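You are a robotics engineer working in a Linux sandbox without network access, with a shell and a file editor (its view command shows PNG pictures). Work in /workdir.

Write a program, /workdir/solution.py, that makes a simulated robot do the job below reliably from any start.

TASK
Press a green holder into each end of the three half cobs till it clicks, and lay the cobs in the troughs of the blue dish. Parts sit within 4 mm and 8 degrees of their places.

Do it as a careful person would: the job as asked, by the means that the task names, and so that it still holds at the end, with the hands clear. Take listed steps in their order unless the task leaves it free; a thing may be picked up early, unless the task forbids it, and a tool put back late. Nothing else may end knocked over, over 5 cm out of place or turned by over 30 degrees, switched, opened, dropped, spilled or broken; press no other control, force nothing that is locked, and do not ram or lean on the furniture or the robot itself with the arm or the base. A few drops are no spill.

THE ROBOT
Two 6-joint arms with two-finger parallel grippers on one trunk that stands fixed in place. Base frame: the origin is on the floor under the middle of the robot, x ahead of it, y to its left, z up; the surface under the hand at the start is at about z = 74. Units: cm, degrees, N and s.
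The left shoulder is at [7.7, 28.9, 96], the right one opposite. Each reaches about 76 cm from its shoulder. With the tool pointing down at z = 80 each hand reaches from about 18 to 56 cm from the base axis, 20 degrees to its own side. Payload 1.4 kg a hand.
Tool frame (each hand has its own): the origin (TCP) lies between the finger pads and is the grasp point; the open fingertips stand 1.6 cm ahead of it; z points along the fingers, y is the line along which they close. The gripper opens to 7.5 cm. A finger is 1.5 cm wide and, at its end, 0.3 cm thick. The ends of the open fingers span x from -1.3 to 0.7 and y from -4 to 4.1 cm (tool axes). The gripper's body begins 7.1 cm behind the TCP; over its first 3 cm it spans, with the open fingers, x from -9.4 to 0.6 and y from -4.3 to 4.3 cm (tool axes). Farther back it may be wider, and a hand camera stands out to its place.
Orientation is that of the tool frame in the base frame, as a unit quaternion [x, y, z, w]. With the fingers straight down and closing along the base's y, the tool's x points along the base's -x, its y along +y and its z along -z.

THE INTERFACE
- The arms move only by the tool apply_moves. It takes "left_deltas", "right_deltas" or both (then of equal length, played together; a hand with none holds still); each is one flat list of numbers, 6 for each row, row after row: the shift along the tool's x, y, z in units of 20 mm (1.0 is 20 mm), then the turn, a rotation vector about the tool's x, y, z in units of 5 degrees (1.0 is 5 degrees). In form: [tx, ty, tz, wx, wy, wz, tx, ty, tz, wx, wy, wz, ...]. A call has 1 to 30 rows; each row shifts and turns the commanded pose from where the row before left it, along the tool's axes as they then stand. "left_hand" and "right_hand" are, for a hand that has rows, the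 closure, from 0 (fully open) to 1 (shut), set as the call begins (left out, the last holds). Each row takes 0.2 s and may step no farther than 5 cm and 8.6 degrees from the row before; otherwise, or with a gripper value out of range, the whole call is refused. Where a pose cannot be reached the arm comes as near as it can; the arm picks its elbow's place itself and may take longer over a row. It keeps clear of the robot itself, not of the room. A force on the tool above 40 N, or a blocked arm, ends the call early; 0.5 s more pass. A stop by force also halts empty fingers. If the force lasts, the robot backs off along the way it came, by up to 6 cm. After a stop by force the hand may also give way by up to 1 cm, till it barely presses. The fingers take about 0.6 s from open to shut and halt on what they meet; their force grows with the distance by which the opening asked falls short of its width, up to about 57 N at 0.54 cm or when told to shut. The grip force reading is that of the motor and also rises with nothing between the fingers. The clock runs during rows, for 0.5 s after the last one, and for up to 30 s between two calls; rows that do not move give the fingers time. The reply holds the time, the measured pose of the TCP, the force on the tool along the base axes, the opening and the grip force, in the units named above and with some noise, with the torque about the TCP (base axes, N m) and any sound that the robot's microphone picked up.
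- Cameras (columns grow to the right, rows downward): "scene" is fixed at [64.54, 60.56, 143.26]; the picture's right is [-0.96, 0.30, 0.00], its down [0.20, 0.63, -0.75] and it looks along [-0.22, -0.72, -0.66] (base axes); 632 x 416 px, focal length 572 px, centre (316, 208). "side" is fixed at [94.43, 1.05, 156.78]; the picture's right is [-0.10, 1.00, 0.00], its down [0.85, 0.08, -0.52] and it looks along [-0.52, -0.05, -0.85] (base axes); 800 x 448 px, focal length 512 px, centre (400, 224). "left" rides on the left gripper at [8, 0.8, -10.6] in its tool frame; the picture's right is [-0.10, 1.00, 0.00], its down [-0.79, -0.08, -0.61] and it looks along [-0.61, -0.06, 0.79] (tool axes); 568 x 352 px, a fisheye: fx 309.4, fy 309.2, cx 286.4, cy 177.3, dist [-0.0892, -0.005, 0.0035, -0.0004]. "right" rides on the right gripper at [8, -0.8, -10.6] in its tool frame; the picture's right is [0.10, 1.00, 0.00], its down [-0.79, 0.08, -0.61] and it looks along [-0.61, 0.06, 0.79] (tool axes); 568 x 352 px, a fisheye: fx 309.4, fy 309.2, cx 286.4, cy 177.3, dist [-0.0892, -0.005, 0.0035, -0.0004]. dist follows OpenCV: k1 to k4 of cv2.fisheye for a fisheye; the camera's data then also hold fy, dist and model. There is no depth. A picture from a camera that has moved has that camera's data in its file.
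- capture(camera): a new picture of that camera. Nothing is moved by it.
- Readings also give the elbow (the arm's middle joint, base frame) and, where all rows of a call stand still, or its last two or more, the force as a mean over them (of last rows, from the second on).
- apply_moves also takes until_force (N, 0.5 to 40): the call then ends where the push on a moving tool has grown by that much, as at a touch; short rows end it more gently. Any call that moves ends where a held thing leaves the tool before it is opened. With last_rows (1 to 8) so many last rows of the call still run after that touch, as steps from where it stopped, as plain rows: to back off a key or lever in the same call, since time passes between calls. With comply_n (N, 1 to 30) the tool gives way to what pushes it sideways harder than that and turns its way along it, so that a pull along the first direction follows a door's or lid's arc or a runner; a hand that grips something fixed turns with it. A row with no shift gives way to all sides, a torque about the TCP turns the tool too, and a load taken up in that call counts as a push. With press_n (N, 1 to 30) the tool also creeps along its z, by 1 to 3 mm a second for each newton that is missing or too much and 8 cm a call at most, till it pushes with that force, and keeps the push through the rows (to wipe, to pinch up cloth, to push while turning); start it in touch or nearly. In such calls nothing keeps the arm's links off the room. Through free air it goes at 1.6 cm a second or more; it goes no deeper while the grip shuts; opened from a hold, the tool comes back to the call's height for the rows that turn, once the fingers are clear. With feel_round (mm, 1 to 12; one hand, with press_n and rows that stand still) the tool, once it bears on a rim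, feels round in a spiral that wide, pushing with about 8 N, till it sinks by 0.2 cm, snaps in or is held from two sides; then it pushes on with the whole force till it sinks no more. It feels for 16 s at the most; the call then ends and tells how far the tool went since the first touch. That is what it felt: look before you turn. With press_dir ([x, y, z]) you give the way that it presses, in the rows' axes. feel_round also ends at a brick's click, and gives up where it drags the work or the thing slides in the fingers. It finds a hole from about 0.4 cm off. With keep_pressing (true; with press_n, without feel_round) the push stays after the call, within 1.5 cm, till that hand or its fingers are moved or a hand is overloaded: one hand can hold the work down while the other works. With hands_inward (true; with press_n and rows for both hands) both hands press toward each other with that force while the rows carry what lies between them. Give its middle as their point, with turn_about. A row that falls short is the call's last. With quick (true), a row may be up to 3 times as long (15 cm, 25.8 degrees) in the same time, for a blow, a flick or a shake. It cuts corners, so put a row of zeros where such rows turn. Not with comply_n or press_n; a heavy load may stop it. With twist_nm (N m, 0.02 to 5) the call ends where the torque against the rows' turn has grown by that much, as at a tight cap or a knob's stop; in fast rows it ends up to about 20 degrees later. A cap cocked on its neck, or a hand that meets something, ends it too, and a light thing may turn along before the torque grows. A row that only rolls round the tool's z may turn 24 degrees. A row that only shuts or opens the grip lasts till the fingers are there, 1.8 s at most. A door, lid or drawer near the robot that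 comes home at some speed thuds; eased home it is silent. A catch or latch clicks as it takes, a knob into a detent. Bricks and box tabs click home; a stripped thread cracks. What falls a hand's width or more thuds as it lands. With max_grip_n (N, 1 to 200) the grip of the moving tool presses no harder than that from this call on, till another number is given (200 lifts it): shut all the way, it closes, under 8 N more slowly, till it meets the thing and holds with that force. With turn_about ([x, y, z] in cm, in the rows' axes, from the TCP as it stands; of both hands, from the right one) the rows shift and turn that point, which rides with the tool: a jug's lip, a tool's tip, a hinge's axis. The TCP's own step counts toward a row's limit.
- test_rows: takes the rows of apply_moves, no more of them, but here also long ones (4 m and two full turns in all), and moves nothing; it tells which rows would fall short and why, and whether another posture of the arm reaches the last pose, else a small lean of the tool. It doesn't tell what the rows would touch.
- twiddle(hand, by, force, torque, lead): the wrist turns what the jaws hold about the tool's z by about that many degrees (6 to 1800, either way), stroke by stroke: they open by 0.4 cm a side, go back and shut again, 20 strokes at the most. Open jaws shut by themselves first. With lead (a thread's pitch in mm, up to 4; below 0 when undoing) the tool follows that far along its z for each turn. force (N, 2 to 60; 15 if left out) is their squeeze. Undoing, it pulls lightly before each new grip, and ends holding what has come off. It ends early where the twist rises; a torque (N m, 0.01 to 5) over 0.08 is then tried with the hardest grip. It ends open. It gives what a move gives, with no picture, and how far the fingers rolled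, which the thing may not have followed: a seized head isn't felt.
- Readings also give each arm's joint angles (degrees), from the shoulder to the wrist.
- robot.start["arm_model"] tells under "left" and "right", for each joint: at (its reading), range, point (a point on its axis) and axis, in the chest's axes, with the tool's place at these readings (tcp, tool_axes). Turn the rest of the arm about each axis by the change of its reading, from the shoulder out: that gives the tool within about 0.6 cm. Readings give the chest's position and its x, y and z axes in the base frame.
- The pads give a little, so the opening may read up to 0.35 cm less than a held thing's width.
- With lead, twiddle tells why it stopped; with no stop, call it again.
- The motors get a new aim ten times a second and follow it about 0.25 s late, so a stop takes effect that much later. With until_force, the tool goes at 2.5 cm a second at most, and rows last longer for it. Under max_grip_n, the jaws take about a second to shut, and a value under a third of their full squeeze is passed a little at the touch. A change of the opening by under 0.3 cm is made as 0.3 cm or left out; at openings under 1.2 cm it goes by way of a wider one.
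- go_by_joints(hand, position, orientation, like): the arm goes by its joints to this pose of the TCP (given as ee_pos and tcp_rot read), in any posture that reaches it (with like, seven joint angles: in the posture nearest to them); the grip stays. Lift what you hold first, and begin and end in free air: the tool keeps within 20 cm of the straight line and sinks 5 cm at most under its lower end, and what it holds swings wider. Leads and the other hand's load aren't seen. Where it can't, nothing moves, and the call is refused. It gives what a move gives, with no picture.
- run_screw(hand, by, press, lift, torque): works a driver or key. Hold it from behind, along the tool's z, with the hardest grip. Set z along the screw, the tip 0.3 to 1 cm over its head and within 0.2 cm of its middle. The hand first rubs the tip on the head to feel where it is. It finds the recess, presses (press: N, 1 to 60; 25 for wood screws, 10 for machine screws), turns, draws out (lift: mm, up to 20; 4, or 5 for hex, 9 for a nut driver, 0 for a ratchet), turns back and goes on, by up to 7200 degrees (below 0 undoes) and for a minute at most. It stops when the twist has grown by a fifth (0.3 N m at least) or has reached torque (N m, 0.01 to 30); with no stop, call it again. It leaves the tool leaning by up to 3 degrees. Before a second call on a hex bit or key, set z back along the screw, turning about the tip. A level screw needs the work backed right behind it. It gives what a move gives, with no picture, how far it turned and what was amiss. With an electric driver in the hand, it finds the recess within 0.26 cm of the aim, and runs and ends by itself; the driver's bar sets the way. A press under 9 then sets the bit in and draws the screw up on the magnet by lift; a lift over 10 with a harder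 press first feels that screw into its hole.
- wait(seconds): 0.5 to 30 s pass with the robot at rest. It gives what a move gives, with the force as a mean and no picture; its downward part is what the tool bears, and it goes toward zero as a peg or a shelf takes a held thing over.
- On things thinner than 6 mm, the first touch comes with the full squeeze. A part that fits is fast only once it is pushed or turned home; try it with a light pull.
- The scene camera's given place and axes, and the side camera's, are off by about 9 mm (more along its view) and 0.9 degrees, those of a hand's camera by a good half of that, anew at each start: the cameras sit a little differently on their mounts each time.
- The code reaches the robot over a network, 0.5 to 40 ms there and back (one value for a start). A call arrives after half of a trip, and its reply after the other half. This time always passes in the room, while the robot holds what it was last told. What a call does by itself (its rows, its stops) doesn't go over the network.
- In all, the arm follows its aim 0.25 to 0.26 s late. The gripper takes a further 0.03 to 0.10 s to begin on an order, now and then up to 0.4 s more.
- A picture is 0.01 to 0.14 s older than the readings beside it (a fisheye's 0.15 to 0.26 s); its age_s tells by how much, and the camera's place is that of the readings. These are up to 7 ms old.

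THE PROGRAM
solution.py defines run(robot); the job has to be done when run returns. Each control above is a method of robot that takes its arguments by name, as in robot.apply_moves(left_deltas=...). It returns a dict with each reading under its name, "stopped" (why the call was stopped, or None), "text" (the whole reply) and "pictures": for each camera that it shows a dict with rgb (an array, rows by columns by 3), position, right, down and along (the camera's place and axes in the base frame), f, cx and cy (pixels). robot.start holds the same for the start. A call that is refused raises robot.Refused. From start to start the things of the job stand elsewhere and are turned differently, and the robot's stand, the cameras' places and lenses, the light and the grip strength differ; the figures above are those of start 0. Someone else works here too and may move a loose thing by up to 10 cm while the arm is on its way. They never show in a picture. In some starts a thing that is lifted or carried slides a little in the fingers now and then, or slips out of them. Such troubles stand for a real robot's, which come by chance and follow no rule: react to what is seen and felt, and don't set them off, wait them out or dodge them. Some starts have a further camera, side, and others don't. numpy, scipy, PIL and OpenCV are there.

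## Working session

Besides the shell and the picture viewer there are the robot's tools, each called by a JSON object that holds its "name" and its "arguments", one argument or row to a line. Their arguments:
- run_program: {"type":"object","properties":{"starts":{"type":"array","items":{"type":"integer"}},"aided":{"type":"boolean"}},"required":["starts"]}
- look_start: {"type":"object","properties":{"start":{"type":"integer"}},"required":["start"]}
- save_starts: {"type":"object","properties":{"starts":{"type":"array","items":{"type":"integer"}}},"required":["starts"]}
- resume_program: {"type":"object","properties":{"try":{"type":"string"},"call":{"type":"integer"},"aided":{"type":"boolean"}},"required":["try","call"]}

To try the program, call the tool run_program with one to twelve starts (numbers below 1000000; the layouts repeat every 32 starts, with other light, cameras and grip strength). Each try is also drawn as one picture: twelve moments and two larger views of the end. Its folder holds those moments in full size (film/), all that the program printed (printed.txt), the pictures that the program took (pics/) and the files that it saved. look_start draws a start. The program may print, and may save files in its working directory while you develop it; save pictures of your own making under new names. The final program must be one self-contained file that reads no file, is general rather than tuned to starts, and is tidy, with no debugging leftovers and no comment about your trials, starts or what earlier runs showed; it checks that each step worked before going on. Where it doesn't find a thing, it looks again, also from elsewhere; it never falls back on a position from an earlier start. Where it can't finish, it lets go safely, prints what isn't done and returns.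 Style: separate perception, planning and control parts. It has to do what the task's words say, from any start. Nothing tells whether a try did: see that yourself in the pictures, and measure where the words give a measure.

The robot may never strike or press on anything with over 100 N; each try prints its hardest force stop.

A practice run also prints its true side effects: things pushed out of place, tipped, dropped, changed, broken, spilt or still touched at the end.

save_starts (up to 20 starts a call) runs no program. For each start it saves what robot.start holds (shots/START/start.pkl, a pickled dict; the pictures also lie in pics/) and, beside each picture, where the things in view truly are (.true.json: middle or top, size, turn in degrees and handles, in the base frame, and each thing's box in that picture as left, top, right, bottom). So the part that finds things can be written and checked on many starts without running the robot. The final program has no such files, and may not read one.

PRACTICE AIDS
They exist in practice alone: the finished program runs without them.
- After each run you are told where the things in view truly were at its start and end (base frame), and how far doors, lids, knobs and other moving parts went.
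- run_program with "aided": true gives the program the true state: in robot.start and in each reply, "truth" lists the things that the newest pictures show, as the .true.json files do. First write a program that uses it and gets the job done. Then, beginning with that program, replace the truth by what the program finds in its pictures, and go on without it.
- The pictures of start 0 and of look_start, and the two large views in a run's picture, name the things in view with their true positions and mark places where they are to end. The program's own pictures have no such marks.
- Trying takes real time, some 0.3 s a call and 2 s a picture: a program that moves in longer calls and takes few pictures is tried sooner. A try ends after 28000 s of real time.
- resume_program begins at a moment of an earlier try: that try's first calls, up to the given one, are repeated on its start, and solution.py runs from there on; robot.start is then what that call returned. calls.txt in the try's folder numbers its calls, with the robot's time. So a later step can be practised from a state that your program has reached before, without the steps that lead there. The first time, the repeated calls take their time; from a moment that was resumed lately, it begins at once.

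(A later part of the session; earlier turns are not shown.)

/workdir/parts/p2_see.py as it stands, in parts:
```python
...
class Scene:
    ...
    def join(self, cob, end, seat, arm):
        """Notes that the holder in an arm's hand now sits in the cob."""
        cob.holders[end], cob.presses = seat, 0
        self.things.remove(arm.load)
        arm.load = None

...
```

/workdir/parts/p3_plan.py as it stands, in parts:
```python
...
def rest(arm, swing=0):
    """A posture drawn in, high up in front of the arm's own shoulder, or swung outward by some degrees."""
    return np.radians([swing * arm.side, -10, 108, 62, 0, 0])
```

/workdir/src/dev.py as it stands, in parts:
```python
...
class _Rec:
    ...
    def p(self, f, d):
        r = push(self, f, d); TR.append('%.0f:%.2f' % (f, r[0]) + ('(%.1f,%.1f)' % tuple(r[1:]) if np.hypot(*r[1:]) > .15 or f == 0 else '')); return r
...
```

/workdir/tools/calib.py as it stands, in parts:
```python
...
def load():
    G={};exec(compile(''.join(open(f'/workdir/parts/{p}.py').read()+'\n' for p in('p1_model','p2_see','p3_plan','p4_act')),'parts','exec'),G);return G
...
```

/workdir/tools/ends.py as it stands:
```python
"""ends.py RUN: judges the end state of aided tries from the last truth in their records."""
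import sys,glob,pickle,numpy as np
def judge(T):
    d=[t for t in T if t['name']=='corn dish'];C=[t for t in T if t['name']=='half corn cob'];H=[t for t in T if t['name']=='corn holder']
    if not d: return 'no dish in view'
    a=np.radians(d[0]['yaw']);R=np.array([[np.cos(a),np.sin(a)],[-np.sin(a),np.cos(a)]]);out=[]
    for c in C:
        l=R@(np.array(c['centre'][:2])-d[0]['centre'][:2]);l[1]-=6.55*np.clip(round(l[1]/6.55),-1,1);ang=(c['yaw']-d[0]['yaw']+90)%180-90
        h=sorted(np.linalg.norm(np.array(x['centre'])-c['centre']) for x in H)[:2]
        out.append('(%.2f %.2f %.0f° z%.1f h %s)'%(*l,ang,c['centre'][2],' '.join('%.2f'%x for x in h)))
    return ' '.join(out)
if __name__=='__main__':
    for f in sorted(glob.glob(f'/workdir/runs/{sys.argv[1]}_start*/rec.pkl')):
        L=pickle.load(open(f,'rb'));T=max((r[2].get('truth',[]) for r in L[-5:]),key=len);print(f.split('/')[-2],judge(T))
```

{"name": "run_program", "arguments": {
  "starts": [72,73,74,75,76,77,78,80,81,82,83,84],
  "aided": true
}}

```text
start 72: the program ran to its end; ended at 696 s after 426 calls; force stops 0; side effects: none; picture: runs/028_start72/film.png
truly, at the start (base frame, cm): corn dish middle [53.2, -5.2, 75.0], turned -135.0 degrees; half corn cob middle [53.7, 13.7, 76.2], turned 125.0 degrees; half corn cob middle [41.6, 6.7, 76.2], turned -148.0 degrees; half corn cob middle [28.9, -6.5, 76.2], turned -41.0 degrees; corn holder middle [60.0, 20.1, 74.9], turned -135.0 degrees; corn holder middle [61.9, 3.8, 74.9], turned -49.0 degrees; corn holder middle [68.2, 11.2, 74.9], turned -134.0 degrees; corn holder middle [41.1, -13.6, 74.9], turned -31.0 degrees; corn holder middle [27.4, -14.6, 74.9], turned -2.0 degrees; corn holder middle [44.8, -24.4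, 74.9], turned 62.0 degrees; crooked bamboo piece middle [19.6, -20.4, 75.0], turned -45.0 degrees; zigzag bamboo piece middle [27.8, -29.9, 75.0], turned -133.0 degrees; tee bamboo piece middle [17.0, -32.2, 75.0], turned -47.0 degrees; thick bamboo piece middle [25.1, -40.4, 75.0], turned 41.0 degrees; leaflet middle [68.0, -21.7, 87.3], turned -135.0 degrees
truly, at the end (base frame, cm): corn dish middle [53.2, -5.1, 75.0], turned -135.0 degrees; half corn cob middle [48.4, -0.5, 77.0], turned -135.0 degrees; half corn cob middle [53.2, -5.1, 76.9], turned -135.0 degrees; half corn cob middle [57.9, -9.9, 77.0], turned -135.0 degrees; corn holder middle [57.6, -0.7, 76.9], turned 135.0 degrees; corn holder middle [53.5, -14.3, 77.0], turned -45.0 degrees; corn holder middle [44.0, -4.9, 77.0], turned 135.0 degrees; corn holder middle [62.3, -5.5, 77.0], turned 135.0 degrees; corn holder middle [48.8, -9.5, 76.9], turned -45.0 degrees; corn holder middle [52.8, 3.9, 77.0], turned -45.0 degrees; zigzag bamboo piece middle [27.8, -29.9, 75.0], turned -133.0 degrees; thick bamboo piece middle [25.1, -40.4, 75.0], turned 41.0 degrees; crooked bamboo piece middle [19.6, -20.4, 75.0], turned -45.0 degrees; tee bamboo piece middle [17.0, -32.2, 75.0], turned -47.0 degrees; leaflet middle [26.6, -63.4, 87.3], turned -135.0 degrees; iron frame middle [11.0, -47.7, 74.9], turned -135.0 degrees
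cpu 29 snaps 6 ['Done.']

start 73: the program ran to its end; ended at 828 s after 554 calls; force stops 0; side effects: none; picture: runs/028_start73/film.png
truly, at the start (base frame, cm): corn dish middle [56.1, -1.9, 75.0], turned -131.0 degrees; half corn cob middle [54.3, 21.8, 76.2], turned -164.0 degrees; half corn cob middle [43.1, 11.1, 76.2], turned -138.0 degrees; half corn cob middle [32.1, -5.3, 76.2], turned 45.0 degrees; corn holder middle [61.4, 17.4, 74.9], turned -113.0 degrees; corn holder middle [69.8, 0.3, 74.9], turned -54.0 degrees; corn holder middle [69.7, 15.7, 74.9], turned -158.0 degrees; corn holder middle [44.0, -9.3, 74.9], turned -21.0 degrees; corn holder middle [36.2, -12.8, 74.9], turned 50.0 degrees; corn holder middle [42.3, -19.3, 74.9], turned 85.0 degrees; crooked bamboo piece middle [23.1, -16.9, 75.0], turned -45.0 degrees; hooked bamboo piece middle [14.0, -20.4, 75.0], turned -131.0 degrees; zigzag bamboo piece middle [31.3, -26.4, 75.0], turned -133.0 degrees; tee bamboo piece middle [20.5, -28.7, 75.0], turned -47.0 degrees; thick bamboo piece middle [28.6, -36.8, 75.0], turned 41.0 degrees; iron frame middle [14.5, -44.2, 74.9], turned -135.0 degrees
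truly, at the end (base frame, cm): corn dish middle [56.1, -1.9, 75.0], turned -131.0 degrees; half corn cob middle [51.1, 2.6, 77.0], turned -131.0 degrees; half corn cob middle [56.1, -1.7, 76.9], turned -130.0 degrees; half corn cob middle [61.1, -6.1, 76.9], turned 49.0 degrees; corn holder middle [60.2, 3.0, 76.9], turned 140.0 degrees; corn holder middle [47.0, -2.1, 77.0], turned 139.0 degrees; corn holder middle [55.1, 7.3, 77.0], turned -41.0 degrees; corn holder middle [52.1, -6.4, 76.9], turned -40.0 degrees; corn holder middle [57.1, -10.8, 76.9], turned -41.0 degrees; corn holder middle [65.2, -1.4, 76.9], turned 139.0 degrees; zigzag bamboo piece middle [31.3, -26.4, 75.0], turned -133.0 degrees; thick bamboo piece middle [28.6, -36.8, 75.0], turned 41.0 degrees; tee bamboo piece middle [20.5, -28.7, 75.0], turned -47.0 degrees; crooked bamboo piece middle [23.1, -16.9, 75.0], turned -45.0 degrees; hooked bamboo piece middle [14.0, -20.4, 75.0], turned -131.0 degrees; leaflet middle [30.2, -59.9, 87.3], turned -135.0 degrees
cpu 45 snaps 6 ['Trouble: something is in the way of the left hand', 'Done.']

start 74: the program ran to its end; ended at 787 s after 507 calls; force stops 0; side effects: none; picture: runs/028_start74/film.png
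truly, at the start (base frame, cm): corn dish middle [53.4, -2.4, 75.0], turned -132.0 degrees; half corn cob middle [56.3, 22.6, 76.2], turned 88.0 degrees; half corn cob middle [44.5, 10.8, 76.2], turned -132.0 degrees; half corn cob middle [28.1, -11.4, 76.2], turned 144.0 degrees; corn holder middle [60.8, 14.1, 74.9], turned -129.0 degrees; corn holder middle [62.9, 8.0, 74.9], turned -63.0 degrees; corn holder middle [71.3, 11.5, 74.9], turned -129.0 degrees; corn holder middle [37.8, -10.1, 74.9], turned -4.0 degrees; corn holder middle [38.1, -20.2, 74.9], turned 38.0 degrees; corn holder middle [45.1, -23.6, 74.9], turned 54.0 degrees; crooked bamboo piece middle [19.6, -20.4, 75.0], turned -45.0 degrees; zigzag bamboo piece middle [27.8, -29.9, 75.0], turned -133.0 degrees; tee bamboo piece middle [17.0, -32.2, 75.0], turned -47.0 degrees; thick bamboo piece middle [25.1, -40.4, 75.0], turned 41.0 degrees; leaflet middle [67.4, -22.0, 87.3], turned -136.0 degrees
truly, at the end (base frame, cm): corn dish middle [53.4, -2.4, 75.0], turned -132.0 degrees; half corn cob middle [58.4, -6.6, 76.9], turned -132.0 degrees; half corn cob middle [48.6, 2.0, 77.0], turned -132.0 degrees; half corn cob middle [53.4, -2.5, 77.0], turned 48.0 degrees; corn holder middle [54.3, -11.2, 76.9], turned -42.0 degrees; corn holder middle [62.6, -1.9, 76.9], turned 138.0 degrees; corn holder middle [57.5, 2.1, 77.0], turned 138.0 degrees; corn holder middle [49.2, -7.2, 77.0], turned -42.0 degrees; corn holder middle [52.7, 6.7, 76.9], turned -42.0 degrees; corn holder middle [44.5, -2.6, 76.9], turned 138.0 degrees; zigzag bamboo piece middle [27.8, -29.9, 75.0], turned -133.0 degrees; thick bamboo piece middle [25.1, -40.4, 75.0], turned 41.0 degrees; crooked bamboo piece middle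 [19.6, -20.4, 75.0], turned -45.0 degrees; tee bamboo piece middle [17.0, -32.2, 75.0], turned -47.0 degrees; hooked bamboo piece middle [10.5, -23.9, 75.0], turned -131.0 degrees; leaflet middle [26.6, -63.4, 87.3], turned -135.0 degrees
cpu 38 snaps 6 ['Done.']

start 75: the program ran to its end; ended at 879 s after 503 calls; force stops 0; side effects: cob on the floor; picture: runs/028_start75/film.png
truly, at the start (base frame, cm): corn dish middle [50.0, -8.7, 75.0], turned -133.0 degrees; half corn cob middle [54.8, 15.9, 76.2], turned -127.0 degrees; half corn cob middle [39.3, 7.1, 76.2], turned 66.0 degrees; half corn cob middle [26.5, -3.8, 76.2], turned -118.0 degrees; corn holder middle [45.6, 15.8, 74.9], turned -137.0 degrees; corn holder middle [61.0, -1.0, 74.9], turned -90.0 degrees; corn holder middle [63.0, 9.4, 74.9], turned -153.0 degrees; corn holder middle [31.9, -12.4, 74.9], turned -34.0 degrees; corn holder middle [37.5, -18.1, 74.9], turned 0.0 degrees; corn holder middle [43.2, -27.1, 74.9], turned 79.0 degrees; crooked bamboo piece middle [16.1, -24.0, 75.0], turned -45.0 degrees; zigzag bamboo piece middle [24.3, -33.4, 75.0], turned -133.0 degrees; tee bamboo piece middle [13.4, -35.8, 75.0], turned -47.0 degrees; leaflet middle [65.5, -24.5, 87.3], turned -135.0 degrees; thick bamboo piece middle [21.6, -43.9, 75.0], turned 41.0 degrees
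truly, at the end (base frame, cm): corn dish middle [50.0, -8.7, 75.0], turned -133.0 degrees; half corn cob middle [45.0, -4.2, 77.0], turned -133.0 degrees; half corn cob middle [29.3, 8.8, 2.3], turned 29.0 degrees; half corn cob middle [54.6, -13.4, 76.9], turned -134.0 degrees; corn holder middle [50.3, -17.9, 76.9], turned -44.0 degrees; corn holder middle [61.0, -1.0, 74.9], turned -90.0 degrees; corn holder middle [58.9, -8.9, 76.9], turned 136.0 degrees; corn holder middle [40.8, -8.7, 77.0], turned 137.0 degrees; corn holder middle [37.5, -18.1, 74.9], turned 0.0 degrees; corn holder middle [49.3, 0.3, 77.0], turned 136.0 degrees; zigzag bamboo piece middle [24.3, -33.4, 75.0], turned -133.0 degrees; thick bamboo piece middle [21.6, -43.9, 75.0], turned 41.0 degrees; crooked bamboo piece middle [16.1, -24.0, 75.0], turned -45.0 degrees; tee bamboo piece middle [13.4, -35.8, 75.0], turned -47.0 degrees; leaflet middle [65.5, -24.5, 87.3], turned -135.0 degrees; leaflet middle [23.1, -66.9, 87.3], turned -135.0 degrees
cpu 180 snaps 4 ['Trouble: stopped in row 5 (right hand): the held thing left the tool; ', 'Not done: a cob was not found']

start 76: the program ran to its end; ended at 767 s after 490 calls; force stops 0; side effects: none; picture: runs/028_start76/film.png
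truly, at the start (base frame, cm): corn dish middle [49.4, -7.0, 75.0], turned -134.0 degrees; half corn cob middle [50.9, 13.8, 76.2], turned -109.0 degrees; half corn cob middle [38.3, 6.4, 76.2], turned -144.0 degrees; half corn cob middle [26.4, -8.4, 76.2], turned -30.0 degrees; corn holder middle [65.1, 10.3, 74.9], turned -136.0 degrees; corn holder middle [58.0, 8.1, 74.9], turned -46.0 degrees; corn holder middle [68.8, 5.9, 74.9], turned -177.0 degrees; corn holder middle [36.4, -14.6, 74.9], turned -6.0 degrees; corn holder middle [25.0, -19.1, 74.9], turned 30.0 degrees; corn holder middle [43.7, -23.0, 74.9], turned 30.0 degrees; crooked bamboo piece middle [16.1, -24.0, 75.0], turned -45.0 degrees; zigzag bamboo piece middle [24.3, -33.4, 75.0], turned -133.0 degrees; tee bamboo piece middle [13.4, -35.8, 75.0], turned -47.0 degrees; thick bamboo piece middle [21.6, -43.9, 75.0], turned 41.0 degrees; leaflet middle [63.9, -24.5, 87.3], turned -135.0 degrees
truly, at the end (base frame, cm): corn dish middle [49.4, -7.0, 75.0], turned -134.0 degrees; half corn cob middle [44.7, -2.2, 77.0], turned 46.0 degrees; half corn cob middle [54.2, -11.6, 76.9], turned -134.0 degrees; half corn cob middle [49.5, -7.0, 76.9], turned -134.0 degrees; corn holder middle [53.8, -2.6, 76.9], turned 136.0 degrees; corn holder middle [45.1, -11.5, 76.9], turned -44.0 degrees; corn holder middle [40.4, -6.7, 77.0], turned 136.0 degrees; corn holder middle [49.8, -16.0, 76.9], turned -44.0 degrees; corn holder middle [58.5, -7.1, 76.9], turned -44.0 degrees; corn holder middle [49.1, 2.2, 77.0], turned -44.0 degrees; zigzag bamboo piece middle [24.3, -33.4, 75.0], turned -133.0 degrees; thick bamboo piece middle [21.6, -43.9, 75.0], turned 41.0 degrees; crooked bamboo piece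 middle [16.1, -24.0, 75.0], turned -45.0 degrees; tee bamboo piece middle [13.4, -35.8, 75.0], turned -47.0 degrees; leaflet middle [63.9, -24.5, 87.3], turned -135.0 degrees; leaflet middle [23.1, -66.9, 87.3], turned -135.0 degrees
cpu 30 snaps 6 ['Trouble: something is in the way of the right hand', 'Done.']

start 77: the program ran to its end; ended at 751 s after 439 calls; force stops 0; side effects: none; picture: runs/028_start77/film.png
truly, at the start (base frame, cm): corn dish middle [38.0, 39.7, 75.0], turned -92.0 degrees; half corn cob middle [24.4, 60.1, 76.2], turned 179.0 degrees; half corn cob middle [21.4, 48.3, 76.2], turned -73.0 degrees; half corn cob middle [25.5, 24.1, 76.2], turned 73.0 degrees; corn holder middle [36.4, 63.1, 74.9], turned -41.0 degrees; corn holder middle [38.8, 53.5, 74.9], turned -53.0 degrees; corn holder middle [49.2, 62.3, 74.9], turned -123.0 degrees; corn holder middle [39.5, 26.5, 74.9], turned 25.0 degrees; corn holder middle [40.1, 12.9, 74.9], turned 57.0 degrees; corn holder middle [46.9, 23.7, 74.9], turned 76.0 degrees; crooked bamboo piece middle [28.3, 4.4, 75.0], turned 0.0 degrees; hooked bamboo piece middle [24.3, -4.5, 75.0], turned -86.0 degrees; tee bamboo piece middle [34.8, -5.8, 75.0], turned -2.0 degrees; zigzag bamboo piece middle [40.8, 3.5, 75.0], turned -88.0 degrees; long bamboo piece middle [27.1, -14.8, 75.0], turned -87.0 degrees; thick bamboo piece middle [46.3, -5.8, 75.0], turned 86.0 degrees
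truly, at the end (base frame, cm): corn dish middle [38.0, 39.7, 75.0], turned -92.0 degrees; half corn cob middle [31.5, 39.9, 77.0], turned -92.0 degrees; half corn cob middle [38.0, 39.7, 76.9], turned -92.0 degrees; half corn cob middle [44.6, 39.4, 76.9], turned -92.0 degrees; corn holder middle [31.3, 33.7, 76.9], turned 178.0 degrees; corn holder middle [37.9, 33.5, 76.9], turned 178.0 degrees; corn holder middle [31.7, 46.1, 77.0], turned 178.0 degrees; corn holder middle [44.4, 33.2, 76.9], turned 178.0 degrees; corn holder middle [44.8, 45.6, 76.9], turned 178.0 degrees; corn holder middle [38.2, 45.9, 76.9], turned 178.0 degrees; stepped bamboo piece middle [33.8, -36.2, 75.0], turned -93.0 degrees; square bamboo piece middle [26.0, -28.2, 75.0], turned -82.0 degrees; iron frame middle [41.5, -21.0, 74.9], turned -90.0 degrees; notched bamboo piece middle [45.8, -36.2, 75.0], turned 3.0 degrees; long bamboo piece middle [27.1, -14.8, 75.0], turned -87.0 degrees; leaflet middle [61.7, 33.7, 87.3], turned -91.0 degrees
cpu 30 snaps 6 ['Done.']

start 78: the program ran to its end; ended at 793 s after 485 calls; force stops 0; side effects: none; picture: runs/028_start78/film.png
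truly, at the start (base frame, cm): corn dish middle [50.1, 35.7, 75.0], turned -86.0 degrees; half corn cob middle [34.1, 53.4, 76.2], turned -107.0 degrees; half corn cob middle [32.2, 32.5, 76.2], turned -100.0 degrees; half corn cob middle [33.6, 14.0, 76.2], turned -36.0 degrees; corn holder middle [42.8, 56.0, 74.9], turned -46.0 degrees; corn holder middle [49.5, 47.9, 74.9], turned -14.0 degrees; corn holder middle [52.4, 56.5, 74.9], turned -136.0 degrees; corn holder middle [44.9, 22.8, 74.9], turned -4.0 degrees; corn holder middle [56.1, 7.2, 74.9], turned 92.0 degrees; corn holder middle [55.3, 16.6, 74.9], turned 130.0 degrees; square bamboo piece middle [36.0, -33.2, 75.0], turned -82.0 degrees; stepped bamboo piece middle [43.8, -41.2, 75.0], turned -93.0 degrees; long bamboo piece middle [37.1, -19.8, 75.0], turned -87.0 degrees; iron frame middle [51.5, -26.0, 74.9], turned -90.0 degrees; hooked bamboo piece middle [34.3, -9.5, 75.0], turned -86.0 degrees; notched bamboo piece middle [55.8, -41.2, 75.0], turned 3.0 degrees
truly, at the end (base frame, cm): corn dish middle [50.1, 35.7, 75.0], turned -86.0 degrees; half corn cob middle [43.6, 35.5, 77.0], turned -86.0 degrees; half corn cob middle [56.7, 36.2, 77.0], turned -86.0 degrees; half corn cob middle [50.1, 36.0, 76.9], turned 94.0 degrees; corn holder middle [44.0, 29.3, 77.0], turned -176.0 degrees; corn holder middle [50.6, 29.8, 76.9], turned -176.0 degrees; corn holder middle [43.2, 41.7, 77.0], turned -176.0 degrees; corn holder middle [56.3, 42.4, 77.0], turned -176.0 degrees; corn holder middle [57.1, 30.0, 77.0], turned -176.0 degrees; corn holder middle [49.7, 42.1, 76.9], turned -176.0 degrees; square bamboo piece middle [36.0, -33.2, 75.0], turned -82.0 degrees; long bamboo piece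 middle [37.1, -19.8, 75.0], turned -87.0 degrees; stepped bamboo piece middle [43.8, -41.2, 75.0], turned -93.0 degrees; iron frame middle [51.5, -26.0, 74.9], turned -90.0 degrees; hooked bamboo piece middle [34.3, -9.5, 75.0], turned -86.0 degrees; tee bamboo piece middle [44.8, -10.8, 75.0], turned -2.0 degrees
cpu 27 snaps 6 ['Done.']

start 80: the program ran to its end; ended at 646 s after 412 calls; force stops 0; side effects: none; picture: runs/028_start80/film.png
truly, at the start (base frame, cm): corn dish middle [48.4, -10.1, 75.0], turned -134.0 degrees; half corn cob middle [48.5, 14.7, 76.2], turned -124.0 degrees; half corn cob middle [39.8, 4.5, 76.2], turned -134.0 degrees; half corn cob middle [29.0, -4.8, 76.2], turned -112.0 degrees; corn holder middle [56.2, 12.2, 74.9], turned -124.0 degrees; corn holder middle [58.2, 0.1, 74.9], turned -95.0 degrees; corn holder middle [70.7, 2.2, 74.9], turned -179.0 degrees; corn holder middle [38.2, -17.8, 74.9], turned 23.0 degrees; corn holder middle [34.9, -14.7, 74.9], turned 45.0 degrees; corn holder middle [41.2, -26.9, 74.9], turned 48.0 degrees; crooked bamboo piece middle [16.1, -24.0, 75.0], turned -45.0 degrees; zigzag bamboo piece middle [24.3, -33.4, 75.0], turned -133.0 degrees; tee bamboo piece middle [13.4, -35.8, 75.0], turned -47.0 degrees; thick bamboo piece middle [21.6, -43.9, 75.0], turned 41.0 degrees; leaflet middle [65.5, -24.5, 87.3], turned -135.0 degrees
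truly, at the end (base frame, cm): corn dish middle [48.4, -10.1, 75.0], turned -134.0 degrees; half corn cob middle [43.6, -5.5, 76.9], turned -134.0 degrees; half corn cob middle [53.1, -14.7, 76.9], turned -134.0 degrees; half corn cob middle [48.4, -10.2, 76.9], turned -134.0 degrees; corn holder middle [57.5, -10.3, 76.9], turned -44.0 degrees; corn holder middle [44.1, -14.7, 76.9], turned -44.0 degrees; corn holder middle [48.0, -1.0, 76.9], turned -44.0 degrees; corn holder middle [52.8, -5.8, 76.9], turned -44.0 degrees; corn holder middle [48.8, -19.2, 76.9], turned -44.0 degrees; corn holder middle [39.3, -9.9, 76.9], turned 136.0 degrees; zigzag bamboo piece middle [24.3, -33.4, 75.0], turned -133.0 degrees; thick bamboo piece middle [21.6, -43.9, 75.0], turned 41.0 degrees; crooked bamboo piece middle [16.1, -24.0, 75.0], turned -45.0 degrees; tee bamboo piece middle [13.4, -35.8, 75.0], turned -47.0 degrees; leaflet middle [65.5, -24.5, 87.3], turned -135.0 degrees; leaflet middle [23.1, -66.9, 87.3], turned -135.0 degrees
cpu 26 snaps 6 ['Done.']

start 81: the program ran to its end; ended at 735 s after 477 calls; force stops 0; side effects: none; picture: runs/028_start81/film.png
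truly, at the start (base frame, cm): corn dish middle [52.4, -4.8, 75.0], turned -145.0 degrees; half corn cob middle [54.9, 22.2, 76.2], turned 17.0 degrees; half corn cob middle [41.4, 7.7, 76.2], turned -126.0 degrees; half corn cob middle [26.5, -6.3, 76.2], turned -149.0 degrees; corn holder middle [62.9, 16.7, 74.9], turned -95.0 degrees; corn holder middle [63.3, 3.9, 74.9], turned -38.0 degrees; corn holder middle [74.4, 8.6, 74.9], turned -163.0 degrees; corn holder middle [37.3, -9.4, 74.9], turned 10.0 degrees; corn holder middle [39.9, -28.9, 74.9], turned 30.0 degrees; corn holder middle [40.1, -20.4, 74.9], turned 58.0 degrees; crooked bamboo piece middle [19.6, -20.4, 75.0], turned -45.0 degrees; zigzag bamboo piece middle [27.8, -29.9, 75.0], turned -133.0 degrees; hooked bamboo piece middle [10.5, -23.9, 75.0], turned -131.0 degrees; tee bamboo piece middle [17.0, -32.2, 75.0], turned -47.0 degrees; thick bamboo piece middle [25.1, -40.4, 75.0], turned 41.0 degrees; leaflet middle [69.1, -21.0, 87.3], turned -135.0 degrees
truly, at the end (base frame, cm): corn dish middle [52.4, -4.8, 75.0], turned -145.0 degrees; half corn cob middle [56.3, -10.2, 77.0], turned 35.0 degrees; half corn cob middle [52.6, -4.8, 76.9], turned -145.0 degrees; half corn cob middle [48.6, 0.7, 76.9], turned 35.0 degrees; corn holder middle [51.2, -13.8, 77.0], turned -55.0 degrees; corn holder middle [43.5, -2.9, 76.9], turned 125.0 degrees; corn holder middle [61.4, -6.7, 77.0], turned -55.0 degrees; corn holder middle [47.5, -8.3, 76.9], turned -55.0 degrees; corn holder middle [53.7, 4.2, 76.9], turned 125.0 degrees; corn holder middle [57.7, -1.2, 76.9], turned 125.0 degrees; zigzag bamboo piece middle [27.8, -29.9, 75.0], turned -133.0 degrees; thick bamboo piece middle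 [25.1, -40.4, 75.0], turned 41.0 degrees; tee bamboo piece middle [17.0, -32.2, 75.0], turned -47.0 degrees; crooked bamboo piece middle [19.6, -20.4, 75.0], turned -45.0 degrees; hooked bamboo piece middle [10.5, -23.9, 75.0], turned -131.0 degrees; iron frame middle [11.0, -47.7, 74.9], turned -135.0 degrees
cpu 34 snaps 6 ['Trouble: a cob is not where it was', 'Done.']

start 82: the program ran to its end; ended at 766 s after 456 calls; force stops 0; side effects: none; picture: runs/028_start82/film.png
truly, at the start (base frame, cm): corn dish middle [46.1, 32.8, 75.0], turned -92.0 degrees; half corn cob middle [29.3, 55.7, 76.2], turned 118.0 degrees; half corn cob middle [26.0, 41.6, 76.2], turned -95.0 degrees; half corn cob middle [29.8, 12.3, 76.2], turned 12.0 degrees; corn holder middle [39.3, 56.7, 74.9], turned -82.0 degrees; corn holder middle [46.9, 44.4, 74.9], turned -16.0 degrees; corn holder middle [54.9, 58.2, 74.9], turned -72.0 degrees; corn holder middle [29.0, 25.3, 74.9], turned 20.0 degrees; corn holder middle [40.9, 10.6, 74.9], turned 89.0 degrees; corn holder middle [51.9, 12.2, 74.9], turned 114.0 degrees; crooked bamboo piece middle [33.3, -0.6, 75.0], turned 0.0 degrees; hooked bamboo piece middle [29.3, -9.5, 75.0], turned -86.0 degrees; tee bamboo piece middle [39.8, -10.8, 75.0], turned -2.0 degrees; zigzag bamboo piece middle [45.8, -1.5, 75.0], turned -88.0 degrees; long bamboo piece middle [32.1, -19.8, 75.0], turned -87.0 degrees; thick bamboo piece middle [51.3, -10.8, 75.0], turned 86.0 degrees
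truly, at the end (base frame, cm): corn dish middle [46.1, 32.8, 75.0], turned -92.0 degrees; half corn cob middle [46.2, 32.9, 76.9], turned 88.0 degrees; half corn cob middle [52.8, 32.5, 76.9], turned -92.0 degrees; half corn cob middle [39.6, 33.0, 76.9], turned 88.0 degrees; corn holder middle [39.4, 26.8, 76.9], turned 178.0 degrees; corn holder middle [45.9, 26.7, 76.9], turned 178.0 degrees; corn holder middle [39.8, 39.2, 76.9], turned -1.0 degrees; corn holder middle [52.6, 26.3, 76.9], turned 178.0 degrees; corn holder middle [53.0, 38.7, 76.9], turned 178.0 degrees; corn holder middle [46.4, 39.1, 76.9], turned 178.0 degrees; square bamboo piece middle [31.0, -33.2, 75.0], turned -82.0 degrees; long bamboo piece middle [32.1, -19.8, 75.0], turned -87.0 degrees; stepped bamboo piece middle [38.8, -41.2, 75.0], turned -93.0 degrees; iron frame middle [46.5, -26.0, 74.9], turned -90.0 degrees; notched bamboo piece middle [50.8, -41.2, 75.0], turned 3.0 degrees; tee bamboo piece middle [39.8, -10.8, 75.0], turned -2.0 degrees
cpu 35 snaps 6 ['Done.']

start 83: the program ran to its end; ended at 766 s after 475 calls; force stops 0; side effects: none; picture: runs/028_start83/film.png
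truly, at the start (base frame, cm): corn dish middle [54.2, -3.1, 75.0], turned -136.0 degrees; half corn cob middle [55.1, 21.7, 76.2], turned 70.0 degrees; half corn cob middle [39.2, 6.5, 76.2], turned -160.0 degrees; half corn cob middle [28.7, -6.1, 76.2], turned 92.0 degrees; corn holder middle [62.9, 15.5, 74.9], turned -105.0 degrees; corn holder middle [66.9, -0.7, 74.9], turned -58.0 degrees; corn holder middle [76.2, 6.3, 74.9], turned -170.0 degrees; corn holder middle [41.6, -13.6, 74.9], turned -51.0 degrees; corn holder middle [35.7, -25.4, 74.9], turned 31.0 degrees; corn holder middle [48.4, -21.2, 74.9], turned 81.0 degrees; zigzag bamboo piece middle [27.8, -29.9, 75.0], turned -133.0 degrees; crooked bamboo piece middle [19.6, -20.4, 75.0], turned -45.0 degrees; tee bamboo piece middle [17.0, -32.2, 75.0], turned -47.0 degrees; thick bamboo piece middle [25.1, -40.4, 75.0], turned 41.0 degrees; leaflet middle [69.1, -21.0, 87.3], turned -135.0 degrees; iron frame middle [11.0, -47.7, 74.9], turned -135.0 degrees
truly, at the end (base frame, cm): corn dish middle [54.2, -3.1, 75.0], turned -136.0 degrees; half corn cob middle [54.1, -3.3, 77.0], turned -136.0 degrees; half corn cob middle [58.8, -7.9, 76.9], turned -136.0 degrees; half corn cob middle [49.7, 1.8, 76.9], turned -136.0 degrees; corn holder middle [54.3, -12.3, 76.9], turned -46.0 degrees; corn holder middle [63.2, -3.6, 76.9], turned 134.0 degrees; corn holder middle [58.6, 1.0, 76.9], turned 134.0 degrees; corn holder middle [45.2, -2.5, 76.9], turned 134.0 degrees; corn holder middle [49.6, -7.6, 76.9], turned -46.0 degrees; corn holder middle [54.1, 6.1, 76.9], turned -46.0 degrees; zigzag bamboo piece middle [27.8, -29.9, 75.0], turned -133.0 degrees; thick bamboo piece middle [25.1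, -40.4, 75.0], turned 41.0 degrees; crooked bamboo piece middle [19.6, -20.4, 75.0], turned -45.0 degrees; tee bamboo piece middle [17.0, -32.2, 75.0], turned -47.0 degrees; leaflet middle [26.6, -63.4, 87.3], turned -135.0 degrees; iron frame middle [11.0, -47.7, 74.9], turned -135.0 degrees
cpu 32 snaps 6 ['Done.']

start 84: the program ran to its end; ended at 884 s after 582 calls; force stops 0; side effects: none; picture: runs/028_start84/film.png
truly, at the start (base frame, cm): corn dish middle [61.6, 6.3, 75.0], turned -137.0 degrees; half corn cob middle [56.0, 25.5, 76.2], turned -104.0 degrees; half corn cob middle [45.1, 14.9, 76.2], turned -144.0 degrees; half corn cob middle [34.8, -0.4, 76.2], turned 25.0 degrees; corn holder middle [69.4, 24.3, 74.9], turned -112.0 degrees; corn holder middle [68.7, 14.3, 74.9], turned -39.0 degrees; corn holder middle [74.4, 18.9, 74.9], turned -167.0 degrees; corn holder middle [55.6, -9.5, 74.9], turned -18.0 degrees; corn holder middle [48.8, -6.7, 74.9], turned 48.0 degrees; corn holder middle [45.5, -16.1, 74.9], turned 46.0 degrees; leaflet middle [33.7, -56.3, 87.3], turned -135.0 degrees; thick bamboo piece middle [32.2, -33.3, 75.0], turned 41.0 degrees; iron frame middle [18.0, -40.7, 74.9], turned -135.0 degrees; tee bamboo piece middle [24.0, -25.2, 75.0], turned -47.0 degrees; zigzag bamboo piece middle [34.9, -22.8, 75.0], turned -133.0 degrees; notched bamboo piece middle [10.3, -54.4, 75.0], turned -42.0 degrees
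truly, at the end (base frame, cm): corn dish middle [60.7, 6.3, 75.0], turned -134.0 degrees; half corn cob middle [64.0, 29.6, 76.3], turned -101.0 degrees; half corn cob middle [56.0, 11.0, 76.9], turned -134.0 degrees; half corn cob middle [65.6, 1.7, 77.0], turned 46.0 degrees; corn holder middle [69.3, 26.2, 74.9], turned -130.0 degrees; corn holder middle [69.9, 6.2, 77.0], turned -44.0 degrees; corn holder middle [61.3, -2.8, 76.9], turned 136.0 degrees; corn holder middle [60.4, 15.5, 76.9], turned -44.0 degrees; corn holder middle [51.7, 6.5, 76.9], turned -44.0 degrees; corn holder middle [43.3, -11.1, 74.9], turned 105.0 degrees; thick bamboo piece middle [32.2, -33.3, 75.0], turned 41.0 degrees; zigzag bamboo piece middle [34.9, -22.8, 75.0], turned -133.0 degrees; tee bamboo piece middle [24.0, -25.2, 75.0], turned -47.0 degrees; crooked bamboo piece middle [26.7, -13.4, 75.0], turned -45.0 degrees; leaflet middle [33.7, -56.3, 87.3], turned -135.0 degrees; iron frame middle [18.0, -40.7, 74.9], turned -135.0 degrees
cpu 70 snaps 4 ['Trouble: a cob is not where it was', 'Trouble: stopped in row 14 (left hand): the held thing left the tool; ', 'Not done: a cob has 0 of its 2 holders and lies 19.7 cm off a trough']
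```

```bash
cd /workdir; for s in 75 84; do echo == $s; grep -n -B12 -A6 "^Trouble" runs/028_start$s/log.txt | cut -c1-210; done; tail -12 runs/028_start84/log.txt | cut -c1-200
```

```text
== 75
1-1 t0 survey
2-   things d10[49. -9.] c11[39.  7.] c12[54. 16.] c13[26. -4.] h14[ 32. -13.]v2.1 h15[60. -2.]v2.2 h16[44. 15.]v1.7 h17[ 38. -18.]v2.4 h18[61.  9.]v0.8 h19[ 42. -26.]v0.1 missing []
3-44 t83 take R c11[39.  7.] slant15/open6.6/sc3.2
4-   lying 45 cob m0.98   true-est [ 0.76  0.18 -0.04] 
5-   attach [-0.32  0.74] t15.0 w4.46 lean0 tip1.25
6-   held 52 cob m0.87 w4.46 [-0.41  0.73] t15.6  true-est [ 0.67  0.07 -0.07] hole [6.7 5.6]
7-53 t97 take L h16[44. 15.] slant20/open4.0/sc3.2
8-   ! 53 stopped in row 5 (right hand): the held thing left the tool; the commanded pose is now the measured one
9:Trouble: stopped in row 5 (right hand): the held thing left the tool; the commanded pose is now the measured one
10-54 t99 recover
11-   ! 54 heard: thud
12-59 t101 hunt
13-   things d10[49. -9.] c12[54. 16.] c13[26. -4.] h14[ 32. -13.]v9.0 h15[60. -2.]v11.5 h16[44. 15.]v6.9 h17[ 38. -18.]v11.9 h18[61.  9.]v2.7 h19[ 42. -26.]v5.1 missing ['cob']
14-97 t166 take R c13[26. -4.] slant15/open6.6/sc3.2
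15-   lying 98 cob m0.90   true-est [ 0.84  0.18 -0.03] 
== 84
1-1 t0 survey
2-   things d10[62.  7.] c11[35. -0.] c12[45. 15.] c13[56. 26.] h14[50. -5.]v1.4 h15[ 57. -10.]v1.9 h16[74. 19.]v0.4 h17[69. 24.]v0.6 h18[70. 14.]v4.4 h19[ 46. -15.]v1.0 missing []
3-44 t76 take L c13[56. 26.] slant15/open6.6/sc2.0
4-   lying 45 cob m0.10   true-est [-27.99  28.38  -0.05] 
5:Trouble: a cob is not where it was
6-46 t81 recover
7-50 t81 rake h17[69. 24.]
8-50 t81 rake h18[70. 14.]
9-   lying 52 holder m1.00 v6.56  true-est [ 0.1  -0.15 -0.  ] 
10-   lying 62 holder m1.00 v6.56  true-est [-0.09 -0.25  0.  ] 
11-63 t104 take L h18[63. 21.] slant-35/open2.7/sc0.0
--
88-   held 323 cob m0.80 w4.46 [-0.4   0.59] t16.1  true-est [-0.25 -0.25  0.1 ] hole [-4.   1.7] other mnan
89-   held 324 holder m0.84 w1.70 [-0.31  1.14] t20.8  true-est [-0.14 -0.23 -0.01] hole [-0.6  0.6] other mnan
90-   ! 340 heard: snap
91-   push 0:-0.97(0.3,0.5) 0:-0.67(-0.1,0.3) 0:-0.34(0.0,0.3) 0:-0.05(-0.1,0.1) 0:0.36(0.1,0.0) 0:0.44(0.1,-0.2) 0:0.49(0.1,-0.2) 2:0.74 4:1.08 6:1.50(-0.0,0.2) 8:1.61(-0.1,0.3) 10:1.68(-0.1,0.3) 12:1.71(-0.1,
92-345 t546 hunt
93-   things c11[56. 11.] c12[46. 15.] h15[ 57. -10.]v6.8 h19[ 43. -14.]v2.1 d10[61.  6.] c13[64. 30.] h17[69. 25.]v0.4 missing []
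94-357 t567 take R h19[ 43. -14.] slant20/open4.0/sc3.2
95-   lying 358 holder m1.00 v2.12  true-est [ 0.03 -0.3  -0.01] 
96-   attach [-0.42  1.06] t20.1 w1.70 lean-0 tip0.14
97-   held 365 holder m1.00 w1.70 [-0.42  1.06] t20.1  true-est [ 0.13 -0.26 -0.07] hole other m0.07
98-366 t580 press L R
99-   ! 366 stopped in row 14 (left hand): the held thing left the tool; the commanded pose is now the measured one
100:Trouble: stopped in row 14 (left hand): the held thing left the tool; the commanded pose is now the measured one
101-367 t584 recover
102-372 t586 rake h17[69. 25.]
103-372 t586 set_aside R
104-372 t586 carry R
105-   lying 381 holder m1.00 v2.13  true-est [-0.12 -0.22 -0.  ] 
106-382 t603 rake h17[69. 25.]
   things c11[66.  2.] d10[61.  6.] c12[56. 11.] c13[64. 30.] h19[ 43. -10.]v0.5 h17[69. 25.]v0.5 missing []
559 t858 rake h17[69. 25.]
559 t858 rake h17[69. 25.]
559 t858 rake h17[69. 25.]
559 t858 review
565 t863 hunt
   things c11[66.  2.] d10[61.  6.] c12[56. 11.] c13[64. 30.] h19[ 43. -10.]v0.5 h17[69. 25.]v0.5 missing []
577 t876 rake h17[69. 26.]
577 t876 rake h17[69. 26.]
577 t876 rake h17[69. 26.]
577 t876 review
Not done: a cob has 0 of its 2 holders and lies 19.7 cm off a trough
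```

```bash
cd /workdir && python3 tools/ends.py 028 | cut -c1-150; python3 tools/laysteps.py 028
```

```text
028_start72 (0.14 -0.10 0° z77.0 h 6.22 6.22) (0.00 0.00 0° z76.9 h 6.22 6.22) (0.07 0.17 0° z77.0 h 6.22 6.22)
028_start73 (-0.12 -0.18 0° z77.0 h 6.17 6.24) (-0.15 -0.13 1° z76.9 h 6.17 6.24) (-0.11 -0.02 0° z76.9 h 6.17 6.24)
028_start74 (-0.22 -0.02 0° z76.9 h 6.16 6.30) (-0.06 0.04 0° z77.0 h 6.16 6.24) (0.07 0.07 0° z77.0 h 6.16 6.30)
028_start75 (0.12 -0.18 0° z77.0 h 6.16 6.22) (0.30 0.02 -1° z76.9 h 6.22 6.22)
028_start76 (-0.19 -0.17 0° z77.0 h 6.22 6.22) (-0.03 0.10 0° z76.9 h 6.22 6.22) (-0.07 0.07 0° z76.9 h 6.15 6.29)
028_start77 (0.03 0.05 0° z77.0 h 6.20 6.20) (0.00 0.00 0° z76.9 h 6.20 6.20) (0.07 0.06 0° z76.9 h 6.20 6.20)
028_start78 (-0.25 0.05 0° z77.0 h 6.21 6.21) (-0.04 0.07 0° z77.0 h 6.21 6.21) (-0.30 0.02 0° z76.9 h 6.11 6.22)
028_start80 (0.03 -0.10 0° z76.9 h 6.15 6.29) (0.04 0.03 0° z76.9 h 6.22 6.22) (0.07 0.07 0° z76.9 h 6.22 6.22)
028_start81 (-0.10 0.11 0° z77.0 h 6.19 6.24) (-0.16 0.11 0° z76.9 h 6.19 6.24) (-0.04 -0.13 0° z76.9 h 6.19 6.24)
028_start82 (-0.10 0.10 0° z76.9 h 6.20 6.21) (0.07 0.16 0° z76.9 h 6.20 6.20) (0.03 0.05 0° z76.9 h 6.20 6.20)
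028_start83 (0.21 0.07 0° z77.0 h 6.22 6.22) (0.03 0.10 0° z76.9 h 6.15 6.29) (-0.17 -0.10 0° z76.9 h 6.15 6.22)
028_start84 (-19.05 -7.26 33° z76.3 h 6.45 14.56) (-0.12 -0.10 0° z76.9 h 6.22 6.29) (-0.09 0.17 0° z77.0 h 6.22 6.22)
36 settled touched released final | hand shift, est misfit, left
mean [ 0.05  0.04  0.05  0.05 -0.03  0.11  0.53] 
std  [0.13 0.13 0.13 0.13 0.04 0.06 0.5 ]
right 17 [ 0.05  0.02  0.03  0.03 -0.04  0.12  0.  ] [0.12 0.13 0.13 0.14 0.05 0.07 0.  ]
left 19 [ 0.05  0.06  0.06  0.06 -0.02  0.1   1.  ] [0.13 0.12 0.12 0.13 0.03 0.05 0.  ]
final-hand shift 0.13020502305426238 max 0.30016994132260916
```

```bash
cd /workdir && cat > tools/drops.py <<'E'
"""Every loss of a load: where the thing was and where it came to rest."""
import glob,re,sys,pickle,numpy as np
np.set_printoptions(precision=1,suppress=True,linewidth=200)
for f in sorted(glob.glob('/workdir/runs/*/log.txt')):
    if f.split('/')[-2][:3]<sys.argv[1]: continue
    L=None;step=''
    for l in open(f):
        if re.match(r'\d+ t\d+ ',l): step=' '.join(l.split()[2:4])
        m=re.match(r'\s+! (\d+) stopped in row (\d+) \((\w+) hand\): the held',l)
        if not m: continue
        try: L=L or pickle.load(open(f.replace('log.txt','rec.pkl'),'rb'))
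        except Exception: break
        n=int(m[1]);arm=m[3];d=L[n][2];ee=np.array(d[arm+'_ee_pos'])
        k=max(k for k in range(n) if arm+'_opening' in L[k][2]);w=L[k][2][arm+'_opening'];name='half corn cob' if w>3 else 'corn holder'
        g=max(j for j in range(n) if arm+'_hand' in L[j][1]);T=lambda j:[t for t in L[j][2].get('truth',[]) if t['name']==name]
        if not T(k): continue
        b=min(T(k),key=lambda t:np.linalg.norm(np.array(t['centre'])-L[k][2][arm+'_ee_pos']));others=[t['centre'] for j in range(max(0,k-8),k+1) for t in T(j) if t['centre'][2]<77.2 and np.linalg.norm(np.array(t['centre'][:2])-b['centre'][:2])>1.5]
        now=lambda j:min([t for t in T(j) if all(np.linalg.norm(np.array(t['centre'])-o)>.5 for o in others)] or [b],key=lambda t:np.linalg.norm(np.array(t['centre'][:2])-ee[:2]))
        a=np.radians(b['yaw']);Q=np.array([[np.cos(a),np.sin(a),0],[-np.sin(a),np.cos(a),0],[0,0,1]]);e=now(min(n+6,len(L)-1))
        print(f.split('/')[-2],n,step,name[-3:],arm[0],'dt%.1f'%(d['time']-L[g][2]['time']),'from',np.array(b['centre']),'yaw%.0f'%b['yaw'],'handmove',Q@(ee-L[k][2][arm+'_ee_pos']),'at stop',Q@(np.array(now(n)['centre'])-b['centre']),'rest',Q@(np.array(e['centre'])-b['centre']),'yaw%.0f'%e['yaw'])
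E
python3 tools/drops.py 015
```

```text
015_start13 407 take L cob l dt1.9 from [21.4 48.3 76.3] yaw-73 handmove [ 0.1 -0.1  5. ] at stop [ 0.3 -0.2  0. ] rest [ 0.2 -0.2  0. ] yaw-73
018_start19 70 take L cob l dt1.6 from [55.1 21.7 76.3] yaw71 handmove [-0.  -0.1  4.5] at stop [-0.1 -3.7  0. ] rest [-0.  -8.2 -0.1] yaw71
023_start23 225 take L cob l dt2.1 from [59.3  6.6 76.3] yaw-157 handmove [-0.4  0.5  5.7] at stop [-0.1  0.1  0. ] rest [-0.1  0.1  0. ] yaw-156
024_start36 63 take L cob l dt9.5 from [57.1 21.9 76.2] yaw-178 handmove [-0.8  0.4  1.2] at stop [0. 0. 0.] rest [0. 0. 0.] yaw-178
024_start79 301 carry L der l dt8.0 from [61.9 14.5 79.2] yaw115 handmove [-0.7  2.1  1.9] at stop [-14.4 -16.2  -4.3] rest [-14.4 -16.2  -4.3] yaw-99
024_start79 473 carry L cob l dt8.0 from [60.3 19.7 80. ] yaw-141 handmove [12.1  2.6  1.4] at stop [ 5.9  1.5 -3.7] rest [ 5.9  1.5 -3.7] yaw-140
026_start111 161 take R cob r dt2.2 from [49.3  8.9 76.3] yaw-150 handmove [-0.6 -0.2  5.6] at stop [ 0.2 -0.   0. ] rest [0.3 0.1 0. ] yaw-150
026_start111 214 press R cob r dt49.0 from [48.6 -9.8 82.6] yaw155 handmove [ 5.1 -0.7  1.1] at stop [-2.8 -3.6 -2.3] rest [11.3 -0.4  2.1] yaw165
026_start46 218 take L cob l dt1.3 from [33.6 14.  76.3] yaw-36 handmove [0.2 0.1 4.1] at stop [-0.3  0.   0. ] rest [-0.3  0.   0. ] yaw-36
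027_start66 279 take L cob r dt5.5 from [30.3 -9.4 81. ] yaw49 handmove [-3.9 -7.1  0.2] at stop [-3.7 -0.5 -4.7] rest [-3.7 -0.5 -4.7] yaw57
027_start70 254 take R cob r dt1.8 from [30.1 -9.5 76.3] yaw-99 handmove [-0.1  0.2  5. ] at stop [ 0.1 -0.2  0. ] rest [ 0.1 -0.2  0. ] yaw-100
027_start71 199 take R cob r dt1.6 from [28.7 -4.8 76.3] yaw-94 handmove [-0.2  0.2  5. ] at stop [0.2 0.  0. ] rest [0.2 0.  0. ] yaw-94
028_start75 53 take L cob r dt4.4 from [39.1  6.9 80.4] yaw66 handmove [ -7.9 -11.1   2.8] at stop [  2.4  13.7 -23. ] rest [ -2.3   9.6 -78.1] yaw29
028_start84 366 press L cob l dt106.9 from [45.6 14.6 80.6] yaw-145 handmove [2.9 5.6 3.1] at stop [19.2 10.3 -4.3] rest [24.9 12.5 -4.4] yaw146
```

View /workdir/runs/028_start75/pics/000_scene.png

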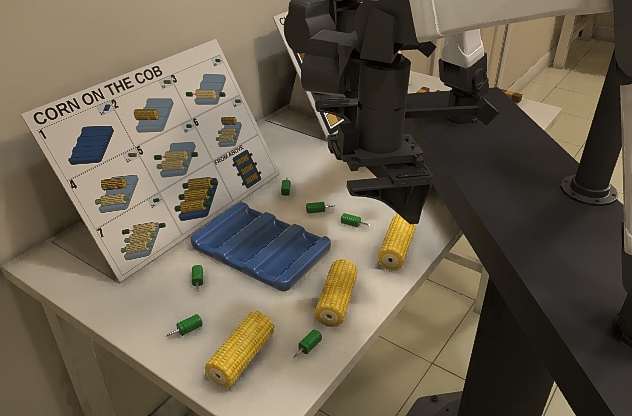

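```bash
cd /workdir && cat > tools/edge.py <<'E'
"""How far from the table's near edge cobs are while in the air."""
import glob,re,sys,pickle,json,numpy as np
np.set_printoptions(precision=1,suppress=True,linewidth=200)
def table(T):
    c=[t for t in T if t['name']=='iron frame'];o=(-7.9+14.1,)
    for name in ('crooked bamboo piece',):
        c=[t for t in T if t['name']==name]
        if c: a=np.radians(c[0]['yaw']);return np.array(c[0]['centre'][:2]),np.array([np.cos(a),np.sin(a)])
A=[]
for f in sorted(glob.glob('/workdir/runs/*/log.txt')):
    if f.split('/')[-2][:3]<sys.argv[1]: continue
    L=pickle.load(open(f.replace('log.txt','rec.pkl'),'rb'));tb=next(filter(None,(table(r[2].get('truth',[])) for r in L)),None)
    if tb is None: continue
    steps={int(l.split()[0]):l.split()[2] for l in open(f) if re.match(r'\d+ t\d+ ',l)};step=''
    for n,r in enumerate(L):
        step=steps.get(n,step)
        if r[0]!='apply_moves': continue
        for t in r[2].get('truth',[]):
            if t['name']=='half corn cob' and t['centre'][2]>78.5: A.append((step,(t['centre'][:2]-tb[0])@tb[1]+float(sys.argv[2]),t['centre'][2]-76.25,abs(np.cos(np.radians(t['yaw']))*tb[1][0]+np.sin(np.radians(t['yaw']))*tb[1][1])))
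for s in sorted({a[0] for a in A}):
    B=np.array([a[1:] for a in A if a[0]==s]);print(s,len(B),'from edge',np.percentile(B[:,0],[0,5,25,50,75]),'height',np.percentile(B[:,1],[25,50,75,95]))
E
python3 - <<'E'
import pickle,numpy as np
L=pickle.load(open('/workdir/runs/028_start75/rec.pkl','rb'));p=L[0][2]['pictures']['scene']
for u,v in ((300,392),(380,308),(430,254)):
    d=np.array(p['along'])+(u-p['cx'])/p['f']*np.array(p['right'])+(v-p['cy'])/p['f']*np.array(p['down']);q=np.array(p['position'])+d*(74-p['position'][2])/d[2]
    print(q.round(1),((q[:2]-[16.1,-24])@[.707,-.707]).round(1))
E
python3 tools/edge.py 027 12
```

```text
[46.3 22.3 74. ] -11.4
[31.5  9.1 74. ] -12.5
[19.3 -2.  74. ] -13.2
carry 36 from edge [ 5.4  6.3  7.8 20.1 21.7] height [ 4.8  5.3  5.5 24. ]
hunt 30 from edge [ 4.9  4.9  4.9  8.2 11.4] height [ 4.8  5.3 13.5 13.7]
lay 112 from edge [ 5.2  8.  17.1 22.3 25.5] height [5.3 5.7 5.8 6.5]
press 2931 from edge [-19.4   6.7  10.5  15.4  20.1] height [4.8 5.5 6.  7.5]
recover 8 from edge [18.  20.4 24.9 27.4 29.9] height [ 4.5 14.8 23.5 23.5]
take 1332 from edge [-19.4   4.9   9.3  20.1  28.5] height [ 4.8  6.8 13.7 24. ]
```

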